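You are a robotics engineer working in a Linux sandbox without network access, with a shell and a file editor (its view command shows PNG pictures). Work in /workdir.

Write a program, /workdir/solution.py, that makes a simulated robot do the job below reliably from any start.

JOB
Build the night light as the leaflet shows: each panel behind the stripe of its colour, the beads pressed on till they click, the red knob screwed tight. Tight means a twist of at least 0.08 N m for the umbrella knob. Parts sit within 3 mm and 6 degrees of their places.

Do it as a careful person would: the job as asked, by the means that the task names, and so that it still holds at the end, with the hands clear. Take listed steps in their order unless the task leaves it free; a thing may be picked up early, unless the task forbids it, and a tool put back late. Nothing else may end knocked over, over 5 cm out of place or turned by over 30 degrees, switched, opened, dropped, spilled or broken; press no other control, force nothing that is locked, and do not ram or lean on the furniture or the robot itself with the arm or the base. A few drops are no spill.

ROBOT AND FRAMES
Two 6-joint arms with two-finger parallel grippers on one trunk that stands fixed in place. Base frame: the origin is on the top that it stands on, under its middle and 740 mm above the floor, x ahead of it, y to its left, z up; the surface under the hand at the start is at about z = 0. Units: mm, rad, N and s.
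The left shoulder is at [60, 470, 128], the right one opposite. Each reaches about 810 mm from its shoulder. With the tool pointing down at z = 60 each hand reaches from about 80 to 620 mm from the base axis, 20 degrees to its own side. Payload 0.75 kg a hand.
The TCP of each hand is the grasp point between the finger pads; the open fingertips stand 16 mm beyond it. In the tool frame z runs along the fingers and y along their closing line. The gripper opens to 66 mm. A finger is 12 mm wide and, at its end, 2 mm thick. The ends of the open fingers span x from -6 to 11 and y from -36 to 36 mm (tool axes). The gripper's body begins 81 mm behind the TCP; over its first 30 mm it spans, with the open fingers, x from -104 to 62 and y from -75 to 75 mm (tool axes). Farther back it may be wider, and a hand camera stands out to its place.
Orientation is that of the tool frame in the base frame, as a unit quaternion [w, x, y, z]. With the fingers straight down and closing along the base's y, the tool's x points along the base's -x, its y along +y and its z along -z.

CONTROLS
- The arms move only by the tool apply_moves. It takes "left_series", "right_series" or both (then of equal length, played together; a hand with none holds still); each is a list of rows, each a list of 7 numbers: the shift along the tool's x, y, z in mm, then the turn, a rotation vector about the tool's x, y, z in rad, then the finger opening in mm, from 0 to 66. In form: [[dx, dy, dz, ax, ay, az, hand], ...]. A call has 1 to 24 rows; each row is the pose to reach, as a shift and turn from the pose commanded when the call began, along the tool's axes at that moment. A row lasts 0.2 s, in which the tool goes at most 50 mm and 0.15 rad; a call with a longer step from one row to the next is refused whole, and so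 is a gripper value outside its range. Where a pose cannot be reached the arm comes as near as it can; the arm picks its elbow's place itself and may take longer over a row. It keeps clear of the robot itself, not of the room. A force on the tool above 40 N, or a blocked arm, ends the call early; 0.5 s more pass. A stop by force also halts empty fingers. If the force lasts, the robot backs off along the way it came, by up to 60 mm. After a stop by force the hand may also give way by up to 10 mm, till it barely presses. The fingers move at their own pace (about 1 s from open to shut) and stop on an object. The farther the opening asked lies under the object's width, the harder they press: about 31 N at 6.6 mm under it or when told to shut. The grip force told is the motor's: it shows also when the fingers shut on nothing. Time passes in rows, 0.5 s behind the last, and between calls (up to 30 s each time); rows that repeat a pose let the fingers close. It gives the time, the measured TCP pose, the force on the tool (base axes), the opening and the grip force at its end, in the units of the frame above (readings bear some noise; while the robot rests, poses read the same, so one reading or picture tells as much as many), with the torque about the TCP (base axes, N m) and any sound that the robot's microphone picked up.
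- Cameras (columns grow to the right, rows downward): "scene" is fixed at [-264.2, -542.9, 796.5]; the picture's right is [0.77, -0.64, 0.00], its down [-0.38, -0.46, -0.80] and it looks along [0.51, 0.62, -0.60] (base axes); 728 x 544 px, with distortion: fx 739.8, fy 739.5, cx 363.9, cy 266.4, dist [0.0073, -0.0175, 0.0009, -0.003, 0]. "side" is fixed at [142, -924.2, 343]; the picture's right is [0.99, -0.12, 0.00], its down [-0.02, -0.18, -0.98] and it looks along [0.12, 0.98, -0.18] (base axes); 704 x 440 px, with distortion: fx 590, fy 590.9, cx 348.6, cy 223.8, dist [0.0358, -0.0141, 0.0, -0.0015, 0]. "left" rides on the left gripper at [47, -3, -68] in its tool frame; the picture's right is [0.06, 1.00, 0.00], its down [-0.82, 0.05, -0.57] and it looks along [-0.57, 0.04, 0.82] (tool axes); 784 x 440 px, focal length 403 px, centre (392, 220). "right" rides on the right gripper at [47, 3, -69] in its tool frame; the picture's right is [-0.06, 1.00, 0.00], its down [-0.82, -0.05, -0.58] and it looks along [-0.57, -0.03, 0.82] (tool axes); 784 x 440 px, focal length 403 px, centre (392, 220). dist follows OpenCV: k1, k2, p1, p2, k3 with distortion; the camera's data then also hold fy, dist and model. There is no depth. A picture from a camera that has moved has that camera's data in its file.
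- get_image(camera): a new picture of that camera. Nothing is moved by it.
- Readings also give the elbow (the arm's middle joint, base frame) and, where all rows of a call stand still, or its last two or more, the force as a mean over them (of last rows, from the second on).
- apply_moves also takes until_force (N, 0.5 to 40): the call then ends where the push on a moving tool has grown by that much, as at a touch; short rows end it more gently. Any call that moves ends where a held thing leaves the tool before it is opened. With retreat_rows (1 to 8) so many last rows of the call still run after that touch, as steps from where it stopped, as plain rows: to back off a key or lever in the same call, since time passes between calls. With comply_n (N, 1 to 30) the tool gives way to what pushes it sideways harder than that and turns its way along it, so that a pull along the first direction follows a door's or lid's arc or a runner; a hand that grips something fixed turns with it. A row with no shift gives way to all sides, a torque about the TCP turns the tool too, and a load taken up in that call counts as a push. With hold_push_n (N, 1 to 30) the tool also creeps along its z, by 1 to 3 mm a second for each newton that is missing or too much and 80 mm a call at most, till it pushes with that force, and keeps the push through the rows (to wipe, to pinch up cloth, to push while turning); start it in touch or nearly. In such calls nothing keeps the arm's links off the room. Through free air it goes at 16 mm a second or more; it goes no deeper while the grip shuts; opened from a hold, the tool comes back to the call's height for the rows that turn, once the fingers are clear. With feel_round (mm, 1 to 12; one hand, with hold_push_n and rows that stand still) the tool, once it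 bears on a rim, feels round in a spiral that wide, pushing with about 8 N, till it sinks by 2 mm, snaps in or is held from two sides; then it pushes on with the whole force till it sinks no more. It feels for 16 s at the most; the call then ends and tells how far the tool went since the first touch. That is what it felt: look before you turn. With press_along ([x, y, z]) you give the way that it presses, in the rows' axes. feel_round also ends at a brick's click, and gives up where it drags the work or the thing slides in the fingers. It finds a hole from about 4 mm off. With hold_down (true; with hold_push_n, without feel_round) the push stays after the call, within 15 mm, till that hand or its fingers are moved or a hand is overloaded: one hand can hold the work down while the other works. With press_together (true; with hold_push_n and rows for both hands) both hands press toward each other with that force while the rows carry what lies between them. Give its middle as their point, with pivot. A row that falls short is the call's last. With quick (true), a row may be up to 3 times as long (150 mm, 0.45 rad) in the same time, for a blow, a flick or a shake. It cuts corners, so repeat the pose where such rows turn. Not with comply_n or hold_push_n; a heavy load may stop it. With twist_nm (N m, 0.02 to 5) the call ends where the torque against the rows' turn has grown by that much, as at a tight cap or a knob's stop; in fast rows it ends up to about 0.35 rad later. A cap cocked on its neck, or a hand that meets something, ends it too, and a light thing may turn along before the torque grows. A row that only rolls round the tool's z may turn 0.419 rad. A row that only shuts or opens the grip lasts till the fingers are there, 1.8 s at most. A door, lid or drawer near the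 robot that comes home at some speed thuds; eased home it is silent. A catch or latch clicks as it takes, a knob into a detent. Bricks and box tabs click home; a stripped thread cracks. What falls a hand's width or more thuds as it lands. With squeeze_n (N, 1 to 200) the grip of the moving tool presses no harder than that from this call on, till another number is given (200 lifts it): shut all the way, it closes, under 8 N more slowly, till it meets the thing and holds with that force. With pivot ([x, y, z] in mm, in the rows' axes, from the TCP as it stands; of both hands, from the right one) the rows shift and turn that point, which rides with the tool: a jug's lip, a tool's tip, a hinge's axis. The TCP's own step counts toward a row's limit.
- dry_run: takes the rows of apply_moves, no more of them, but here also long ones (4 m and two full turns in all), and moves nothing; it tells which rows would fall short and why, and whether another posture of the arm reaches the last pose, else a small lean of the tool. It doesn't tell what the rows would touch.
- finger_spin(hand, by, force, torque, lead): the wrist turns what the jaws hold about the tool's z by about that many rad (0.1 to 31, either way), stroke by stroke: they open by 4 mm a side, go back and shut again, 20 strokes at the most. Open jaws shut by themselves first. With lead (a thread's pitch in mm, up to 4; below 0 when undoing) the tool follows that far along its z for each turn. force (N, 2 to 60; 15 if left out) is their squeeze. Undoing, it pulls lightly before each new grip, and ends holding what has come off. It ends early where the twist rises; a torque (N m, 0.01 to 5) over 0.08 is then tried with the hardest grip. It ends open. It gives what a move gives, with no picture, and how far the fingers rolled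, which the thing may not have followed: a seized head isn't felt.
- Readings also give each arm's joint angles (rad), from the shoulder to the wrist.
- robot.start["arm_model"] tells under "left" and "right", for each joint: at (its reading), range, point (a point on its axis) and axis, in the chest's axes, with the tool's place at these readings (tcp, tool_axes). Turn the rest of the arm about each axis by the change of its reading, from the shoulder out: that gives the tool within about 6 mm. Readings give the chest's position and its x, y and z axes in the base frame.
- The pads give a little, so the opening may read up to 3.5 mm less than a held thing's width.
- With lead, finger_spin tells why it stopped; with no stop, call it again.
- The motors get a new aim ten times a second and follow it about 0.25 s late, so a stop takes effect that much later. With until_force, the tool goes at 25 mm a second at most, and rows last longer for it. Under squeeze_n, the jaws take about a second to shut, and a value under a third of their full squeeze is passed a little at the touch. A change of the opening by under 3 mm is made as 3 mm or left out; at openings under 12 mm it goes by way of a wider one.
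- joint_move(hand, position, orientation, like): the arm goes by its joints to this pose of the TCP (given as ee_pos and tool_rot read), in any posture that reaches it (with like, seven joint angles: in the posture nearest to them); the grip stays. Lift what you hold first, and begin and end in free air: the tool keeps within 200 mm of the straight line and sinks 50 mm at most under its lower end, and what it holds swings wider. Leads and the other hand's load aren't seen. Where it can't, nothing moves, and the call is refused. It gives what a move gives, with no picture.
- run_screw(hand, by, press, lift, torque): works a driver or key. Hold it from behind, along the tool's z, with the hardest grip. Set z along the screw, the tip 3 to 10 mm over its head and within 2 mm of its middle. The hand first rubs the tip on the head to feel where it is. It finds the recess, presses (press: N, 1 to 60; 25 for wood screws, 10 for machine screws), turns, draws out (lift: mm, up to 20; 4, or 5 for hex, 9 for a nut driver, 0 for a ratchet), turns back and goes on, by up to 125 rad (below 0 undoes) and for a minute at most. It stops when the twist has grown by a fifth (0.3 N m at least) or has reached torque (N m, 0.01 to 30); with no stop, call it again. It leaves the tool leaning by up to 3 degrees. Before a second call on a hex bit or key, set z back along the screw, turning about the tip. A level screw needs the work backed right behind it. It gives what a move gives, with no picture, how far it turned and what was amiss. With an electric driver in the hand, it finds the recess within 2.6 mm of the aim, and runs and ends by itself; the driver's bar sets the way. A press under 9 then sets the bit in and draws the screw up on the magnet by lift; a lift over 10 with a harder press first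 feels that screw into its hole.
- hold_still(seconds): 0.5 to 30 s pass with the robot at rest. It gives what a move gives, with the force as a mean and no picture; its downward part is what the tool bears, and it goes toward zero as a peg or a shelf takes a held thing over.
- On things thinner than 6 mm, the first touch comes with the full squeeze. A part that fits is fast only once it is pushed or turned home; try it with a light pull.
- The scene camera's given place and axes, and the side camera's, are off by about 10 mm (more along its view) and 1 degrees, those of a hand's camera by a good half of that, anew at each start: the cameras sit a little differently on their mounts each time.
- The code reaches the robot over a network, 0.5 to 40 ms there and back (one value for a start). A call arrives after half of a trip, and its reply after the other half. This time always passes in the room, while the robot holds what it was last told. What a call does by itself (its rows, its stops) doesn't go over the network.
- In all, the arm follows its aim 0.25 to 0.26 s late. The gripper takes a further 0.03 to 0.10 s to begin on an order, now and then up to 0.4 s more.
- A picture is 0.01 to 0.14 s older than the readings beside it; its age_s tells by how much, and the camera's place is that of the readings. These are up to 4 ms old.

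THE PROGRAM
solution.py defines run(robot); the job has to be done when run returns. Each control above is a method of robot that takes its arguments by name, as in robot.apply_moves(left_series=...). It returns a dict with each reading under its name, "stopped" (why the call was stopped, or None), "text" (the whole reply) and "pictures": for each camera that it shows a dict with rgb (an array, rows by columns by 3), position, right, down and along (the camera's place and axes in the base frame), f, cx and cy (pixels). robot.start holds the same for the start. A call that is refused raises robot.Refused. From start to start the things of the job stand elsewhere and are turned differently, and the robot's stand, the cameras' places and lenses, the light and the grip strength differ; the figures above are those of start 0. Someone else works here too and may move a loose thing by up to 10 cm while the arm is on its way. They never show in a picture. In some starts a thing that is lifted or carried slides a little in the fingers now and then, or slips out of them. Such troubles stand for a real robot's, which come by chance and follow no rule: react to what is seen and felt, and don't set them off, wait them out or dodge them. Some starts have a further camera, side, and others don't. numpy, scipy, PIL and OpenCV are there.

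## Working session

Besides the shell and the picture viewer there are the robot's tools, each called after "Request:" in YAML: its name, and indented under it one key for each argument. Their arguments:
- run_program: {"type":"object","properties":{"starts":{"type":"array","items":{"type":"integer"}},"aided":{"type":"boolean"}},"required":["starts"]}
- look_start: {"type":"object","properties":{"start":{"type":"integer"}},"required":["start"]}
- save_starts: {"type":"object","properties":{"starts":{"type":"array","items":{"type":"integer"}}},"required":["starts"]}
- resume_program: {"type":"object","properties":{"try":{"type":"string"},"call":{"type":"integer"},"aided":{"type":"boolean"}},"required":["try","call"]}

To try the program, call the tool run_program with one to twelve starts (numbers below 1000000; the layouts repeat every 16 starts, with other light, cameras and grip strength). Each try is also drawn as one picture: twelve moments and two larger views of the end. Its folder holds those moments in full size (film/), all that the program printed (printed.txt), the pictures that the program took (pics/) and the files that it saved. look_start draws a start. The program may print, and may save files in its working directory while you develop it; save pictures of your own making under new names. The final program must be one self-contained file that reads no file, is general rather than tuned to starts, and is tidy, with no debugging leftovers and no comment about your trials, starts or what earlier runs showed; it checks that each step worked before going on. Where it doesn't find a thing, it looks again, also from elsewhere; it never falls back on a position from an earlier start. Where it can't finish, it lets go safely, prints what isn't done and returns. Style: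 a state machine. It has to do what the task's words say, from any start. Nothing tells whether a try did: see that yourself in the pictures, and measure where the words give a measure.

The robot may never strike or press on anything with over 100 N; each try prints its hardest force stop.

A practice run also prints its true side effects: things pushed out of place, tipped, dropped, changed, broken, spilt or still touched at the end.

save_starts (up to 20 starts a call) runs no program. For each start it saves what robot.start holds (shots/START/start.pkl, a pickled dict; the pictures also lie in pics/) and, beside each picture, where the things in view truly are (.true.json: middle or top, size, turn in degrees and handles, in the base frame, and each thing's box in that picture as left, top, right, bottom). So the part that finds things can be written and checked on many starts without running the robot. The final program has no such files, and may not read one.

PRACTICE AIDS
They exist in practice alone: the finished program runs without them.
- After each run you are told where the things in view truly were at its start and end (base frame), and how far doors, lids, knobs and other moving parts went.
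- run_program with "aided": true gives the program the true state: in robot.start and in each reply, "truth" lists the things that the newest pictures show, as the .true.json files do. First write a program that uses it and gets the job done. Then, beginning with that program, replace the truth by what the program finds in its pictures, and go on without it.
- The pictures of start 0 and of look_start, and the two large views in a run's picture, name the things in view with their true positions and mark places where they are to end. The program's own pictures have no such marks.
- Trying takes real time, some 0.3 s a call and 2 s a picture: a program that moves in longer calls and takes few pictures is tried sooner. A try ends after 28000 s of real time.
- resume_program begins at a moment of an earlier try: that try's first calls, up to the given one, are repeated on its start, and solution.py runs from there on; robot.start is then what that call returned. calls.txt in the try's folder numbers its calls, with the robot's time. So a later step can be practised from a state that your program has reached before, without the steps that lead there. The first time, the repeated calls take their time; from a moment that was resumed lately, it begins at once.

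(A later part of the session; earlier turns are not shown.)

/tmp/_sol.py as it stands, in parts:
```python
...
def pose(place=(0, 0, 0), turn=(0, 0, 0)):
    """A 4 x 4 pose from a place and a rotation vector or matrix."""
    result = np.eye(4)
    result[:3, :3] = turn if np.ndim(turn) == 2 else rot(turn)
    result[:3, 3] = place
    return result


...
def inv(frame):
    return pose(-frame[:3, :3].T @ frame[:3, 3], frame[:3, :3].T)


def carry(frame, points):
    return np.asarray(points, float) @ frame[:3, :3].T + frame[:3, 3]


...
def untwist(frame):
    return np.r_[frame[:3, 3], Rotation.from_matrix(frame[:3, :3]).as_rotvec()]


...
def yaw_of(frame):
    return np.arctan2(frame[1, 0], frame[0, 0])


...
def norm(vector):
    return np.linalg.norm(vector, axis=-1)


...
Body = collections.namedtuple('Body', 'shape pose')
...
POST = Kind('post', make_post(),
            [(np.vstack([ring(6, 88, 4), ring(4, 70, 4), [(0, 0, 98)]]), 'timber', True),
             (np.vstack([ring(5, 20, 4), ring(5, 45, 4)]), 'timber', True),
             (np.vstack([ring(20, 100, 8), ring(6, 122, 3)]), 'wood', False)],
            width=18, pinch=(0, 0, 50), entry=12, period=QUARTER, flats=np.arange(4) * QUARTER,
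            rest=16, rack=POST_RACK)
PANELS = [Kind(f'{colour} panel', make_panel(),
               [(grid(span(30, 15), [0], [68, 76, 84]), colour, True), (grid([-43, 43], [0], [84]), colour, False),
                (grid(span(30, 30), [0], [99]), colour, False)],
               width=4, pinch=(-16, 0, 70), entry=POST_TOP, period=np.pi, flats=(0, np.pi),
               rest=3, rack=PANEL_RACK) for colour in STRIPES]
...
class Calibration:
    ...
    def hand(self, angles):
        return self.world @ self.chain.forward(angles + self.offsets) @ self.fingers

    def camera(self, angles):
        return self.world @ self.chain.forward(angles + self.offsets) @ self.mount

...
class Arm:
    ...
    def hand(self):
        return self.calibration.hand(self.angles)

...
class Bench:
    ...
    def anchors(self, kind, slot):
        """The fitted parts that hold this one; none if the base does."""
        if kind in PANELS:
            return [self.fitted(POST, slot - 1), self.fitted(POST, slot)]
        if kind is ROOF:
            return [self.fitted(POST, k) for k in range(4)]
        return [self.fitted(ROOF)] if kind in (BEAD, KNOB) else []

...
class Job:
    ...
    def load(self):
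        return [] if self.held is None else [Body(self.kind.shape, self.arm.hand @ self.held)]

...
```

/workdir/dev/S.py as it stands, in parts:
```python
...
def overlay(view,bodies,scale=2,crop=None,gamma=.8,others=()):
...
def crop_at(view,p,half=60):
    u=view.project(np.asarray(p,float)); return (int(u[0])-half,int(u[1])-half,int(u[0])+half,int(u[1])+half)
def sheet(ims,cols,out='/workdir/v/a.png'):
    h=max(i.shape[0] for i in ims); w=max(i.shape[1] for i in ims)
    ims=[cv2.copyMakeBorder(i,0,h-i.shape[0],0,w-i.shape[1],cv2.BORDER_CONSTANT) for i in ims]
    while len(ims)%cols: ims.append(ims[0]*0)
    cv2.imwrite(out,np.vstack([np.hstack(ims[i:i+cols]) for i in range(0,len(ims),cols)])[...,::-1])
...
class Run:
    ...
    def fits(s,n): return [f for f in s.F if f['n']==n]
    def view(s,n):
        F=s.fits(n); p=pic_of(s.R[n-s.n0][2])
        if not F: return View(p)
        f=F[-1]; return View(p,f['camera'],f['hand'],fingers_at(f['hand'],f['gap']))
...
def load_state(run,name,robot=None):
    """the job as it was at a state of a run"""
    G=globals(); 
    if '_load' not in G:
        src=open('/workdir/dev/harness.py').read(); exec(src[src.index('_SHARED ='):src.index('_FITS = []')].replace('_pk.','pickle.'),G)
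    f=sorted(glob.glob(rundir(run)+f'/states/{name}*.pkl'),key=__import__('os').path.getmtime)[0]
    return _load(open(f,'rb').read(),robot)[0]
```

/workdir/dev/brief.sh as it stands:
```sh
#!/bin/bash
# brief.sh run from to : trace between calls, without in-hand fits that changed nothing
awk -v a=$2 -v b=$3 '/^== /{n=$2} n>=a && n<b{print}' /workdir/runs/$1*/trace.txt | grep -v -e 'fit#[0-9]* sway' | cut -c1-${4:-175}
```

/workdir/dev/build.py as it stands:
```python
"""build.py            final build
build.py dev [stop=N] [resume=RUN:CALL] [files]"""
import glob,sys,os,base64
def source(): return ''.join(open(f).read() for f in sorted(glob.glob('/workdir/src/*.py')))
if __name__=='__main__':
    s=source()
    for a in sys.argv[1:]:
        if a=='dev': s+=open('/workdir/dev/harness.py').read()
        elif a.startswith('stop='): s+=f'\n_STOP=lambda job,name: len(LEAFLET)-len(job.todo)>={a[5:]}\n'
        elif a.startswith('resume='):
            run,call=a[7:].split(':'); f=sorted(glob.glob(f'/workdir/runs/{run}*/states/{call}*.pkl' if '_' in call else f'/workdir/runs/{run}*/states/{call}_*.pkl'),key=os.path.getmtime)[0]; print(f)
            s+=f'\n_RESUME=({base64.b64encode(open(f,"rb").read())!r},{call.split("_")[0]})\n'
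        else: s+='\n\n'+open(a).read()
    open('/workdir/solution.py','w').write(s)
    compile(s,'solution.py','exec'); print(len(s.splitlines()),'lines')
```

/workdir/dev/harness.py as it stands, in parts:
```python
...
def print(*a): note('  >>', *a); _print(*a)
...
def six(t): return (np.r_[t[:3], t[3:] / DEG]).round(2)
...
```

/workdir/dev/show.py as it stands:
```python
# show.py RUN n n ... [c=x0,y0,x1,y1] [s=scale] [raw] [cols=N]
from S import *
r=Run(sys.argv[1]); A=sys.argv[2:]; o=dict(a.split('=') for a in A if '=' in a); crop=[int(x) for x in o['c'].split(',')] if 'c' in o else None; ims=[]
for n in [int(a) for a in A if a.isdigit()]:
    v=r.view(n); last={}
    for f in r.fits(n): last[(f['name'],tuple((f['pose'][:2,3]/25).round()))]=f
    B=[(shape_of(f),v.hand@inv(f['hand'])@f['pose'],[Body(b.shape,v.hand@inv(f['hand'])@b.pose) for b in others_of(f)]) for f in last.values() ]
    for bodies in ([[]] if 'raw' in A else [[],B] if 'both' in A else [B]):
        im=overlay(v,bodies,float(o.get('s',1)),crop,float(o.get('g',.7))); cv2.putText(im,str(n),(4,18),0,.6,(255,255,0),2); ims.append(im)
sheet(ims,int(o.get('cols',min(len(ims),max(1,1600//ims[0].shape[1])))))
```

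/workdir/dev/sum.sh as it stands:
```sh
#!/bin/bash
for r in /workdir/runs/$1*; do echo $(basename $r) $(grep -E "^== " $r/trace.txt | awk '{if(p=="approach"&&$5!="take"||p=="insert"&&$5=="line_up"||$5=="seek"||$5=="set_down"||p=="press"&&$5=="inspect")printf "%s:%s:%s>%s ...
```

```bash
cd /workdir/dev; export OMP_NUM_THREADS=1 OPENBLAS_NUM_THREADS=1; sh brief.sh 028_start82 283 400 | grep -v "locate_held\|line_up x\|refit" | cut -c1-165 | head -100; sh sum.sh 028_start79 | cut -c1-1500; sh brief.sh 028_start79 183 200 | cut -c1-165
```

```text
== 285 t=302 real=509 bring yellow panel 2
  move#286 travel x13 to [252.9 224.1 217.7] err [-0.03 -0.03 -0.59  0.12  0.05 -0.23] F [0.2 0.6 2.2] gap 2.9 off [ -0.04   0.14 120.44]
    fit#288 review other v1 s0.93 n183 [ 0.25  0.64  0.31  0.06 -0.23  0.17]
== 288 t=308 real=515 line_up yellow panel 2
    fit#291 review other v1 s0.90 n210 [ 0.41  0.53 -0.01  0.04 -0.23 -0.03]
    fit#294 review other v1 s0.91 n224 [ 0.64  0.43  0.03  0.06 -0.2  -0.03]
    fit#297 review other v1 s0.90 n220 [-0.03  0.67 -0.    0.09 -0.21  0.01]
    fit#300 review other v1 s0.92 n224 [ 0.16  0.7   0.05  0.14 -0.24  0.03]
== 300 t=315 real=525 insert yellow panel 2
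  move#301 lower_to x3 to [252.6 223.6 182.3] err [ 1.86 -1.64  4.22 -0.59 -0.46 -0.14] F [ 2.2 -1.8 13.4] gap 2.9 off [ 2.53 -2.46 90.08]
    fit#302 review other v1 s0.91 n236 [ 0.1   0.85 -0.23  0.55  0.3   0.2 ]
  move#303 lower_to7 x2 to [253.6 222.5 182.4] err [ 0.85 -0.19  4.02 -0.51 -0.37 -0.34] F [ 1.6 -0.2 15.9] gap 2.9 off [ 1.44 -0.9  89.9 ]
    fit#304 review other v1 s0.91 n238 [-0.18  0.65 -0.14  0.37  0.35  0.03]
  move#305 insert x2 to [255.  221.1 194.7] err [-0.05  0.45  1.47  0.09  0.01 -0.07] F [-0.7  0.6 -2.7] gap 2.9 off [ 2.19 -1.79 99.49]
== 305 t=319 real=532 line_up yellow panel 2
    fit#308 review other v1 s0.87 n211 [ 0.49  0.3  -0.16  0.04 -0.17 -0.2 ]
    fit#311 review other v1 s0.85 n209 [ 0.2   0.09  0.01  0.01 -0.21  0.  ]
    fit#314 review other v1 s0.89 n206 [ 0.43  0.41  0.02  0.01 -0.18  0.  ]
    fit#317 review other v1 s0.79 n187 [-0.    0.7   0.07  0.45 -0.2   0.07]
== 317 t=326 real=544 insert yellow panel 2
  move#318 lower_to x2 to [252.5 223.  182.4] err [-0.65 -0.46  0.15 -0.02 -0.17  0.23] F [ 0.  -0.1  1.9] gap 2.9 off [-0.48 -0.49 86.15]
    fit#319 review other v1 s0.94 n211 [ 0.06  1.52  0.27  0.85 -0.3   0.17]
  move#320 lower_to x2 to [252.5 221.9 176.5] err [-0.03  0.04 -0.07 -0.03 -0.15  0.09] F [ 0.7 -0.7  2. ] gap 2.9 off [ 0.16  0.01 79.92]
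    fit#321 review other v1 s0.77 n228 [-0.05  0.78  0.2   0.89 -0.11  0.11]
  move#322 lower_to x3 to [252.7 222.  166.6] err [-0.44 -0.3   0.34 -0.03  0.17 -0.19] F [-0.3 -1.   2.5] gap 2.9 off [-0.63 -0.34 70.33]
    fit#323 review other v1 s0.71 n230 [ 0.5   0.1   0.    0.53 -0.23 -0.13]
  move#324 lower_to7 x1 to [252.4 220.3 166.3] err [-0.13  1.27 -2.74  0.17  0.39  0.02] F [ 0.7 -0.5  2.5] gap 2.9 off [-0.67  1.51 67.3 ]
    fit#325 review other v1 s0.67 n232 [ 0.8   0.87  0.05  0.37 -0.2  -0.11]
  move#326 lower_to x7 to [252.6 220.3 136.4] err [ 0.1   1.2  -0.23 -0.04 -0.05  0.15] F [0.  0.3 2. ] gap 2.9 off [ 0.14  1.15 39.76]
    fit#327 review other v1 s0.49 n313 [ 0.45 -0.18  1.69  0.07 -0.15 -0.44]
  move#328 lower_to x11 to [252.6 220.3  95.4] err [ 1.23 -0.57  2.82 -0.26 -0.27 -0.08] F [-1.5  1.7 11.4] gap 2.9 off [ 1.61 -0.94  1.76]
    fit#329 review other v1 s0.30 n386 [-0.24  0.4  -0.68 -0.06  0.1   0.31]
  move#330 lower_to7 x2 to [252.5 220.5  94.2] err [-0.26 -0.53  2.8  -0.31 -0.27 -0.17] F [ 1.2 -3.4  8.4] gap 2.9 off [ 0.15 -0.96  1.73]
    fit#331 review other v1 s0.29 n404 [-0.14  0.19  0.12  0.19  0.06  0.03]
  move#332 insert x12 to [252.6 219.  192.7] err [ 0.06  1.66 -0.4  -0.05 -0.02 -0.15] F [ 0.4 -0.5 -4.1] gap 2.9 off [ 1.84  2.26 97.58]
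== 332 t=340 real=574 line_up yellow panel 2
    fit#335 review other v1 s0.81 n235 [ 0.27  0.7  -0.28  0.16  0.17  0.23]
    fit#338 review other v1 s0.86 n271 [ 0.17  0.58 -0.23  0.13  0.08  0.18]
    fit#341 review other v1 s0.91 n247 [-0.08  0.11 -0.42  0.12  0.07  0.05]
== 341 t=346 real=587 insert yellow panel 2
  move#342 lower_to x2 to [253.1 223.2 181.2] err [-0.    0.19 -0.39  0.11  0.   -0.18] F [ 0.7 -0.3  2.7] gap 2.9 off [ 0.04  0.35 85.64]
    fit#343 review other v1 s0.89 n246 [-0.14  1.16 -0.01  0.6  -0.01  0.14]
  move#344 lower_to x2 to [252.9 222.3 175.5] err [ 1.28  0.03 -0.76  0.09 -0.01  0.12] F [ 0.6 -0.6  2.1] gap 2.9 off [ 1.26  0.15 79.26]
    fit#345 review other v1 s0.89 n245 [0.16 1.66 0.2  1.1  0.13 0.27]
  move#346 lower_to x3 to [253.3 221.2 165.8] err [ 1.08  0.02 -0.29 -0.01 -0.04 -0.21] F [ 0.6 -0.6  2.4] gap 2.9 off [ 1.19  0.   69.7 ]
    fit#347 review other v1 s0.53 n272 [ 0.51 -0.69  0.4  -0.37 -0.07 -0.44]
  move#348 lower_to x8 to [253.3 221.2 135.8] err [ 0.74  0.34 -0.05  0.09 -0.16 -0.29] F [ 0.8 -0.1  2.4] gap 2.9 off [ 1.03  0.46 39.97]
    fit#349 review other v1 s0.52 n303 [ 0.38  0.07  0.22  0.28 -0.14 -0.12]
  move#350 lower_to x11 to [253.3 221.2  94.9] err [ 0.94 -0.93  2.57 -0.5  -0.18 -0.28] F [-1.2  0.7 10.2] gap 2.9 off [ 1.24 -1.62  1.46]
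    fit#351 review other v1 s0.31 n406 [-0.42 -0.11  0.46 -0.15 -0.01  0.42]
  move#352 lower_to7 x2 to [253.2 221.3  94.3] err [ 0.03 -0.28  2.06  0.09 -0.3  -0.55] F [ 2.4 -3.3  8.1] gap 2.9 off [ 0.57 -0.16  1.08]
    fit#353 review other v1 s0.41 n401 [-0.01  0.32 -0.62  0.09  0.12 -0.01]
  move#354 let_go x1 to [253.7 219.9  96.4] err [-0.21  1.22  0.07 -0.14  0.03  0.06] F [-2.5  3.6 -1.1] gap 2.9 off [1.04 1.5  1.83]
  move#356 let_go x3 to [253.4 225.2 129.4] err [-0.74 -0.37  0.32  0.02 -0.03 -0.15] F [-0.3 -1.8 -4.1] gap 22.9
== 356 t=358 real=613 inspect yellow panel 2
    fit#357 review other v1 s0.43 n562 [-0.1  -0.2  -0.01  0.11  0.17 -0.05]
    fit#357 locate_over yellow panel v1 s0.69 n86 [-0.25 -0.04  0.14  0.01 -0.01 -0.08]
    fit#357 locate_over yellow panel v1 s0.89 n66 [ 0.23  0.12 -0.34  0.06 -0.29  0.04]
    fit#357 splayed post v1 s0.84 n249 [-0.14  1.49  0.5   1.04  0.05  0.18]
    fit#357 splayed post v1 s0.74 n82 [ 0.04  0.01  0.77 -0.28 -0.04  0.25]
  >> yellow panel, inspect: the part does not sit right
== 357 t=358 real=615 recover yellow panel 2
  move#358 get_clear x3 to [252.6 226.7 154.9] err [-0.31 -0.12 -0.07  0.04  0.03  0.  ] F [ 0.5 -0.4 -3.6] gap 22.9
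== 358 t=360 real=616 choose yellow panel 2
== 358 t=360 real=616 approach yellow panel 2
  move#360 travel x31 to [253.4 244.  132.9] err [-0.35 -0.41 -0.74 -0.04 -0.1  -0.12] F [0.4 0.3 2.8] gap 22.9
    fit#362 locate yellow panel v1 s0.97 n75 [-0.57 -0.45 -0.48 -0.11  0.01 -0.26]
== 362 t=368 real=624 take yellow panel 2
  move#363 take x3 to [253.7 243.5 107.4] err [-0.21  0.66  0.27 -0.    0.16  0.11] F [0.3 0.2 2.7] gap 22.9
  move#365 take x2 to [253.6 243.4 100.3] err [ 0.31  0.45 -0.03  0.23  0.17 -0.02] F [0.7 0.6 3.1] gap 22.9
  move#369 get_clear x10 to [254.1 243.  209.3] err [ 0.05  0.61 -0.2   0.22  0.06  0.16] F [ 0.7 -1.1 -2.8] gap 2.9
== 370 t=374 real=635 bring yellow panel 2
  move#371 travel x1 to [253.2 247.2 219.2] err [ 0.33 -0.35  0.15  0.06 -0.03  0.04] F [ 0.5 -1.  -3.8] gap 2.9 off [  0.38  -0.26 121.14]
    fit#373 review other v1 s0.98 n208 [ 0.42  0.94  0.23 -0.02  0.14 -0.09]
== 373 t=376 real=638 line_up yellow panel 2
    fit#376 review other v1 s0.94 n227 [ 0.03 -0.42  0.42 -0.24 -0.09  0.01]
    fit#379 review other v1 s0.92 n233 [ 0.52 -0.09  0.21 -0.19 -0.09 -0.1 ]
    fit#382 review other v1 s0.93 n234 [ 0.08  0.04  0.39  0.08 -0.03  0.21]
    fit#385 review other v1 s0.93 n234 [ 0.04 -0.13  0.38 -0.18 -0.06 -0.23]
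== 385 t=384 real=650 insert yellow panel 2
  move#386 lower_to x2 to [252.8 249.7 184.3] err [-0.92  0.07  0.63  0.05 -0.11  0.19] F [ 0.7 -0.3  2.1] gap 2.9 off [-0.73  0.15 86.62]
    fit#387 review other v1 s0.90 n234 [0.45 0.16 0.37 0.09 0.02 0.04]
  move#388 lower_to x2 to [252.8 249.4 178.3] err [-0.61  0.21  0.59  0.05 -0.12  0.12] F [0.  0.1 2.2] gap 2.9 off [-0.41  0.28 80.58]
    fit#389 review other v1 s0.91 n221 [ 0.17 -0.56 -0.23 -0.55 -0.08 -0.01]
  move#390 lower_to7 x1 to [252.8 250.5 177.6] err [-0.86  0.93 -3.67  0.29  0.17 -0.09] F [ 0.5 -1.2  2.6] gap 2.9 off [-1.12  1.34 76.26]
    fit#391 review other v1 s0.70 n270 [ 0.87  0.69  0.38  0.71 -0.47  0.24]
  move#392 lower_to x2 to [251.9 248.4 168. ] err [-0.07  0.44 -1.25  0.12  0.16 -0.15] F [0.1 0.3 2.7] gap 2.9 off [-0.33  0.61 68.72]
    fit#393 review other v1 s0.85 n214 [ 0.04 -1.01  0.05 -0.4  -0.19 -0.26]
  move#394 lower_to x8 to [252.4 249.9 137.8] err [-0.13 -0.28  1.24 -0.17 -0.    0.28] F [ 0.5 -1.   2.1] gap 2.9 off [-0.06 -0.53 41.27]
    fit#395 review other v1 s0.76 n271 [ 0.01 -1.89  0.47 -1.1  -0.32 -0.41]
  move#396 lower_to x11 to [252.2 251.8  97.1] err [-0.41 -1.4   0.34 -0.36  0.06  0.17] F [-0.5  0.1  3.4] gap 2.9 off [-0.46 -1.91 -0.58]
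    fit#397 review other v1 s0.67 n377 [ 0.34  0.19  0.24  0.08 -0.1  -0.01]
  move#398 let_go x1 to [252.1 250.   97.8] err [-0.17  0.43 -0.35  0.   -0.09  0.1 ] F [0.1 0.7 1.3] gap 2.9 off [-0.17 -1.47 -0.52]
  move#400 let_go x3 to [251.7 251.2 130.5] err [-0.31 -1.07 -1.53 -0.08 -0.1   0.08] F [ 0.4 -0.4 -3.7] gap 22.9
028_start79 187:blue:approach>choose 187:blue:choose>seek 193:blue:approach>choose 193:blue:choose>seek 199:blue:approach>choose 199:blue:choose>seek 205:blue:approach>choose 205:blue:choose>seek 211:blue:approach>choose 211:blue:choose>seek 217:blue:approach>choose 217:blue:choose>seek 223:blue:approach>choose 223:blue:choose>seek 229:blue:approach>choose 229:blue:choose>seek 235:blue:approach>choose 235:blue:choose>seek 241:blue:approach>choose 241:blue:choose>seek 247:blue:approach>choose 247:blue:choose>seek 253:blue:approach>choose 253:blue:choose>seek 259:blue:approach>choose 259:blue:choose>seek 265:blue:approach>choose 265:blue:choose>seek 271:blue:approach>choose 271:blue:choose>seek 277:blue:approach>choose 277:blue:choose>seek 283:blue:approach>choose 283:blue:choose>seek 289:blue:approach>choose 289:blue:choose>seek 326:green:approach>choose 326:green:choose>seek 332:green:approach>choose 332:green:choose>seek 378:yellow:approach>choose 378:yellow:choose>seek 627:knob:bring>set_down 656:knob:insert>line_up 667:knob:insert>line_up spins 4
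== 183 t=216 real=418 inspect post 3
    fit#184 review other v1 s1.00 n142 [-0.17  0.13  0.17 -0.05 -0.04  0.06]
    fit#184 locate_over post v1 s0.75 n326 [ 0.26  0.32 -0.71  0.04  0.03  0.06]
    fit#184 locate_over post v1 s0.75 n326 [ 0.27  0.33 -0.81  0.04  0.04  0.06]
== 184 t=216 real=419 advance post 3
== 184 t=216 real=419 choose blue panel 0
== 184 t=216 real=419 approach blue panel 0
  move#185 travel x17 to [325.1 423.7 114.4] err [ 0.47  0.04  1.05  0.21 -0.26 -0.01] F [ 3.9 -1.2 -0.5] gap 23.2
    fit#187 locate blue panel v1 s0.39 n114 [ 0.76  1.37  1.56  0.42  0.27 -1.11]
== 187 t=222 real=423 choose blue panel 0
== 187 t=222 real=423 seek blue panel 0
  move#188 travel x18 to [427.2 407.7 172. ] err [ 0.11 -0.27 -0.68  0.02  0.05  0.07] F [-6.3  1.7 -1.6] gap 65.5
== 190 t=227 real=428 choose blue panel 0
== 190 t=227 real=428 approach blue panel 0
  move#191 travel x18 to [323.4 423.1 113.5] err [ 0.47  0.3   0.36  0.19  0.05 -0.04] F [ 4.6 -0.4  0.3] gap 23.2
    fit#193 locate blue panel v1 s0.43 n112 [-0.62  0.03 -0.5  -0.04 -0.1  -0.4 ]
== 193 t=233 real=433 choose blue panel 0
== 193 t=233 real=433 seek blue panel 0
  move#194 travel x19 to [424.6 407.4 172. ] err [ 0.29 -0.56 -0.19 -0.07  0.05  0.31] F [-5.7  1.6 -2.2] gap 65.5
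== 196 t=238 real=437 choose blue panel 0
== 196 t=238 real=437 approach blue panel 0
  move#197 travel x18 to [324.1 423.6 113.9] err [ 0.61  0.03 -0.19  0.24 -0.06 -0.12] F [5.  0.  0.4] gap 22.5
    fit#199 locate blue panel v1 s0.39 n114 [-0.12  0.48  1.86 -0.15  0.2  -0.74]
== 199 t=244 real=441 choose blue panel 0
== 199 t=244 real=441 seek blue panel 0
  move#200 travel x19 to [425.2 407.8 172. ] err [ 0.18 -0.18  0.04  0.03 -0.18  0.13] F [-6.   1.  -2.3] gap 65.8
```

```bash
cd /workdir/dev; export OMP_NUM_THREADS=1 OPENBLAS_NUM_THREADS=1; python3 show.py 028_start82 300 302 317 319 321 327 329 341 345 349 353 357 raw c=280,0,500,440 s=1.2 cols=6 g=.6
```

```text
(no output)
```

View /workdir/v/a.png

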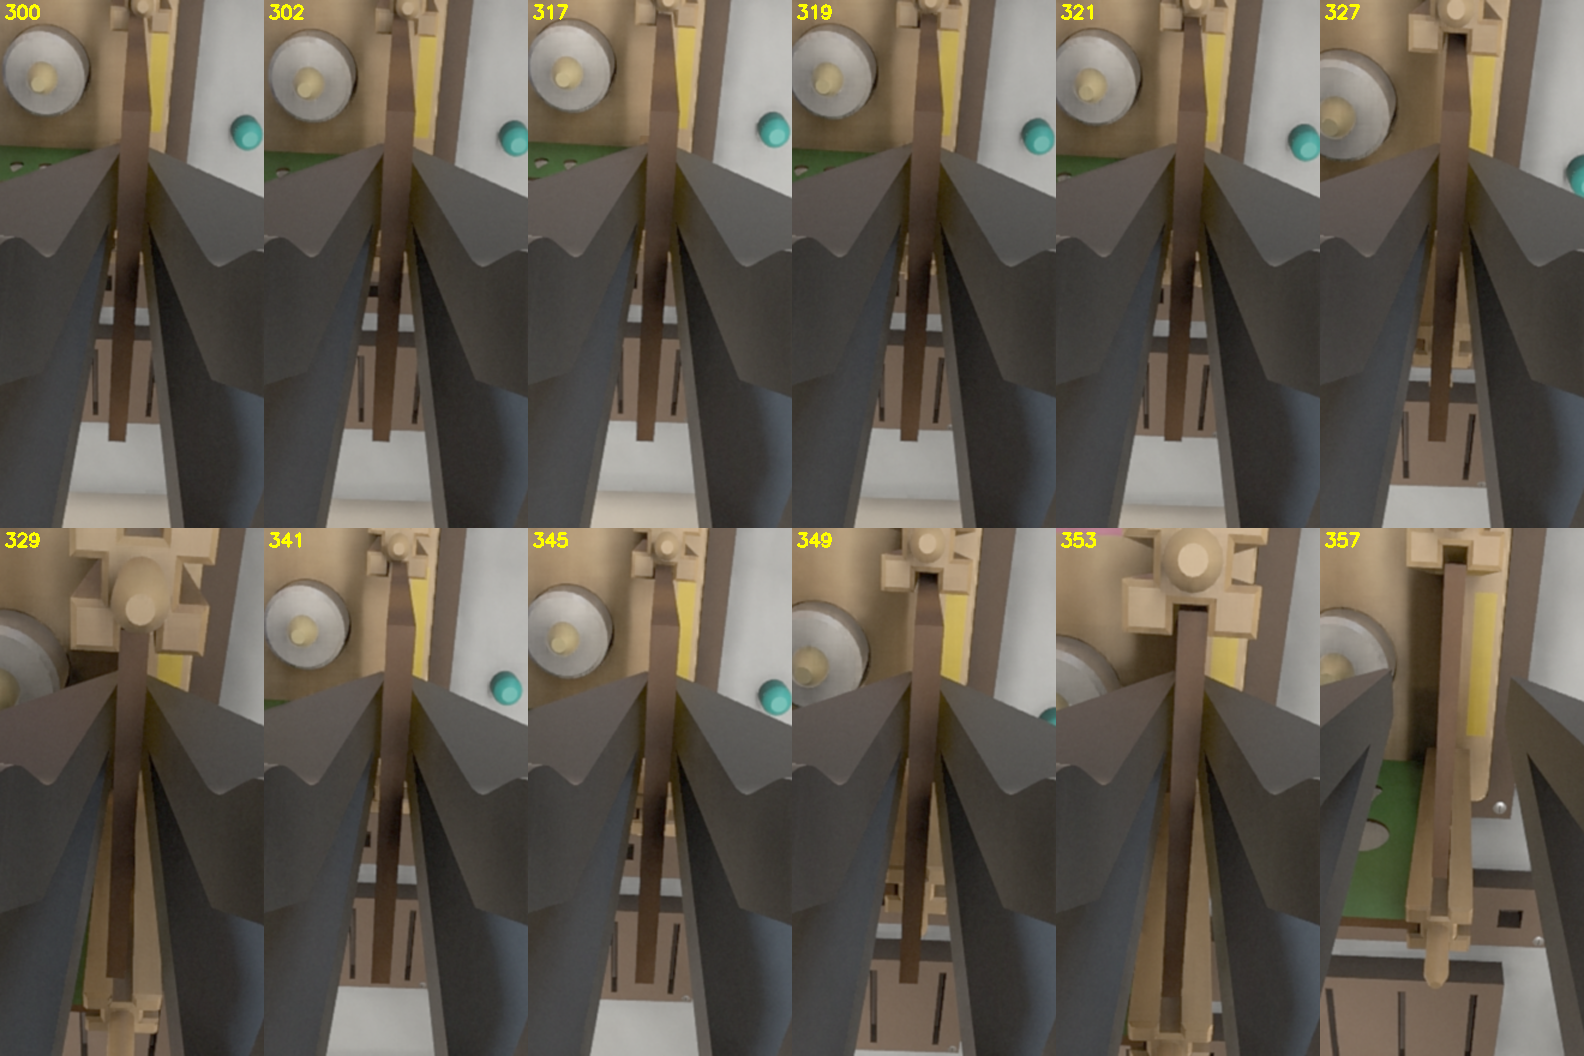

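```bash
cd /workdir/dev; export OMP_NUM_THREADS=1 OPENBLAS_NUM_THREADS=1; grep -E "splayed|inspect (blue|green|yellow|pink)" ../runs/028_start82/trace.txt; cat > t44.py <<'E'
from S import *
name='028_start82'; r=Run(name); ims=[]
for st,n in (('300_insert',300),('317_insert',317),('341_insert',341),('341_insert',343),('341_insert',345),('341_insert',347),('341_insert',349),('385_insert',385)):
    job=load_state(name,st); v=r.view(n); posts=job.bench.anchors(PANELS[2],2)
    held=[f for f in r.fits(n) if 'panel' in f['name']][-1]; load=Body(PANELS[2].shape,v.hand@inv(held['hand'])@held['pose'])
    far=max(posts,key=lambda p:norm(p.pose[:3,3]-v.camera[:3,3]))
    c=crop_at(v,carry(far.pose,Z*95),33)
    ims.append(overlay(v,[],6,c,.55)); ims.append(overlay(v,[(POST.shape,far.pose,[load]),(load.shape,load.pose,[])],6,c,.55))
    print(n,[ (carry(p.pose,Z*90)).round(1) for p in posts],np.degrees(yaw_of(job.seat)),'panel',carry(load.pose,[[-33,0,0],[33,0,0]]).round(1).tolist(),six(untwist(job.held)) if 0 else '')
sheet(ims,4)
E
python3 t44.py
```

```text
== 234 t=256 real=450 inspect blue panel 0
    fit#235 splayed post v1 s0.87 n254 [-0.25 -0.65 -0.83  0.66  0.17  0.4 ]
    fit#235 splayed post v1 s0.81 n152 [ 0.08  0.24 -0.33  0.15 -0.06  0.96]
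== 273 t=291 real=495 inspect green panel 1
    fit#274 splayed post v1 s0.82 n256 [ 0.04  0.01 -0.59 -0.03  0.4   1.24]
    fit#274 splayed post v1 s0.86 n178 [-0.1   0.17  0.11  0.1   0.05 -0.13]
== 356 t=358 real=613 inspect yellow panel 2
    fit#357 splayed post v1 s0.84 n249 [-0.14  1.49  0.5   1.04  0.05  0.18]
    fit#357 splayed post v1 s0.74 n82 [ 0.04  0.01  0.77 -0.28 -0.04  0.25]
== 400 t=397 real=677 inspect yellow panel 2
    fit#401 splayed post v1 s0.81 n134 [ 0.24  0.56 -0.52  0.4  -0.14 -0.17]
    fit#401 splayed post v1 s0.89 n261 [-0.07 -0.69 -1.26  0.93  0.07  0.99]
== 439 t=432 real=738 inspect pink panel 3
    fit#440 splayed post v1 s0.87 n156 [-0.01  0.16 -0.05  0.08  0.01 -0.7 ]
    fit#440 splayed post v1 s0.86 n257 [ 0.19 -0.1  -0.47 -0.08  0.69  0.04]
300 [array([252.6, 279.1, 106.9]), array([252.5, 195.6, 106.6])] -90.07922220065151 panel [[254.0, 202.1, 111.4], [254.3, 268.1, 111.1]] 
317 [array([252.4, 278.5, 107.2]), array([252.5, 195. , 106.5])] -89.97220479522072 panel [[253.1, 204.0, 109.6], [253.1, 270.0, 109.4]] 
341 [array([253. , 278.5, 106.7]), array([253.7, 195.1, 106.4])] -89.48903725169774 panel [[253.4, 202.4, 109.0], [253.1, 268.4, 108.8]] 
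343 [array([253. , 278.5, 106.7]), array([253.7, 195.1, 106.4])] -89.48903725169774 panel [[253.6, 202.3, 102.4], [253.2, 268.3, 102.4]] 
345 [array([253. , 278.5, 106.7]), array([253.7, 195.1, 106.4])] -89.48903725169774 panel [[254.7, 201.3, 96.2], [253.9, 267.3, 96.2]] 
347 [array([253. , 278.5, 106.7]), array([253.7, 195.1, 106.4])] -89.48903725169774 panel [[255.4, 199.9, 86.9], [254.6, 265.9, 86.9]] 
349 [array([253. , 278.5, 106.7]), array([253.7, 195.1, 106.4])] -89.48903725169774 panel [[254.7, 200.5, 56.9], [253.9, 266.5, 57.0]] 
385 [array([252.5, 279. , 107.2]), array([253.6, 195.5, 107.3])] -89.28489831591858 panel [[253.7, 203.9, 109.0], [252.6, 269.9, 109.0]] 
```

View /workdir/v/a.png

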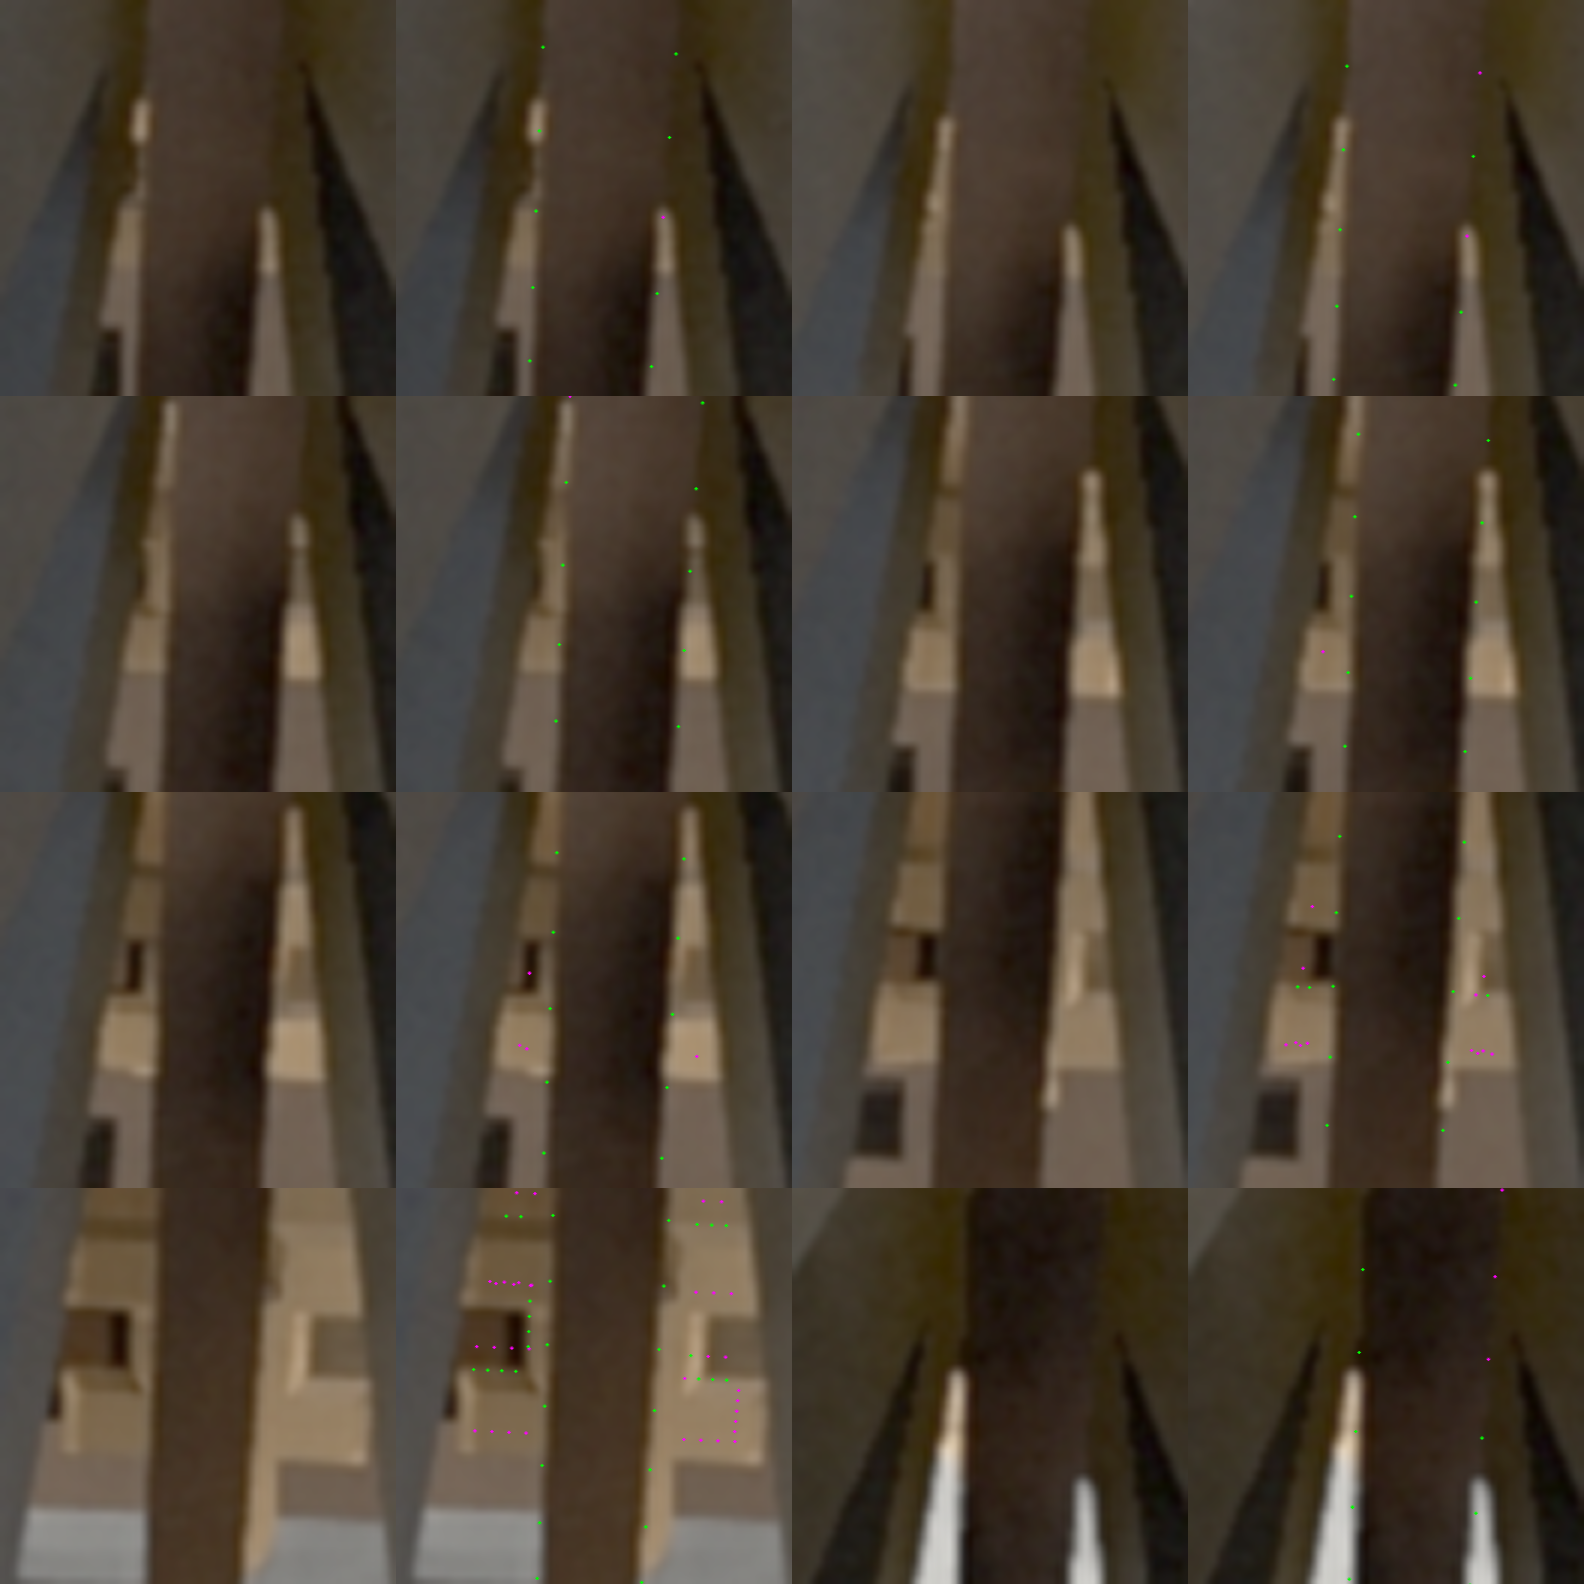

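```bash
cd /workdir; ls; ls dev dev/src 2>/dev/null; wc -l src/* dev/src/* 2>/dev/null; wc -l solution.py
```

```text
dev
keep
pics
runs
shots
solution.py
src
start0
v
dev:
S.py
__pycache__
an1.py
an10.py
an2.py
an3.py
an4.py
an5.py
an6.py
an6b.py
an7.py
an8.py
an9.py
brief.sh
build.py
cal0.pkl
cal16.pkl
cal3.pkl
cal_dev.py
ed.py
eng0.py
exp1.py
exp2.py
exp2b.py
exp3.py
exp4.py
exp5.py
harness.py
k1.py
k2.py
k3.py
lib0.py
mock.py
mont.py
mounts.pkl
prep.pkl
rep.py
seq.sh
sheet.py
show.py
slides.py
sum.sh
t1.py
t10.py
t11.py
t11b.py
t12.py
t13.py
t14.py
t15.py
t16.py
t17.py
t18.py
t19.py
t2.py
t20.py
t21.py
t22.py
t23.py
t24.py
t25.py
t26.py
t27.py
t28.py
t29.py
t3.py
t30.py
t31.py
t32.py
t33.py
t34.py
t35.py
t36.py
t37.py
t38.py
t39.py
t4.py
t40.py
t41.py
t42.py
t43.py
t44.py
t5.py
t6.py
t7.py
t8.py
t8b.py
t9.py
tour.py
tour2.py
tr.py
  107 src/10_geometry.py
  133 src/20_shapes.py
  172 src/25_parts.py
  191 src/30_vision.py
   57 src/35_colour.py
   80 src/37_finder.py
   58 src/40_arm.py
   57 src/45_calibration.py
  213 src/47_motion.py
  125 src/50_planning.py
   72 src/55_setup.py
  162 src/60_bench.py
  517 src/70_job.py
 1944 total
2046 solution.py
```

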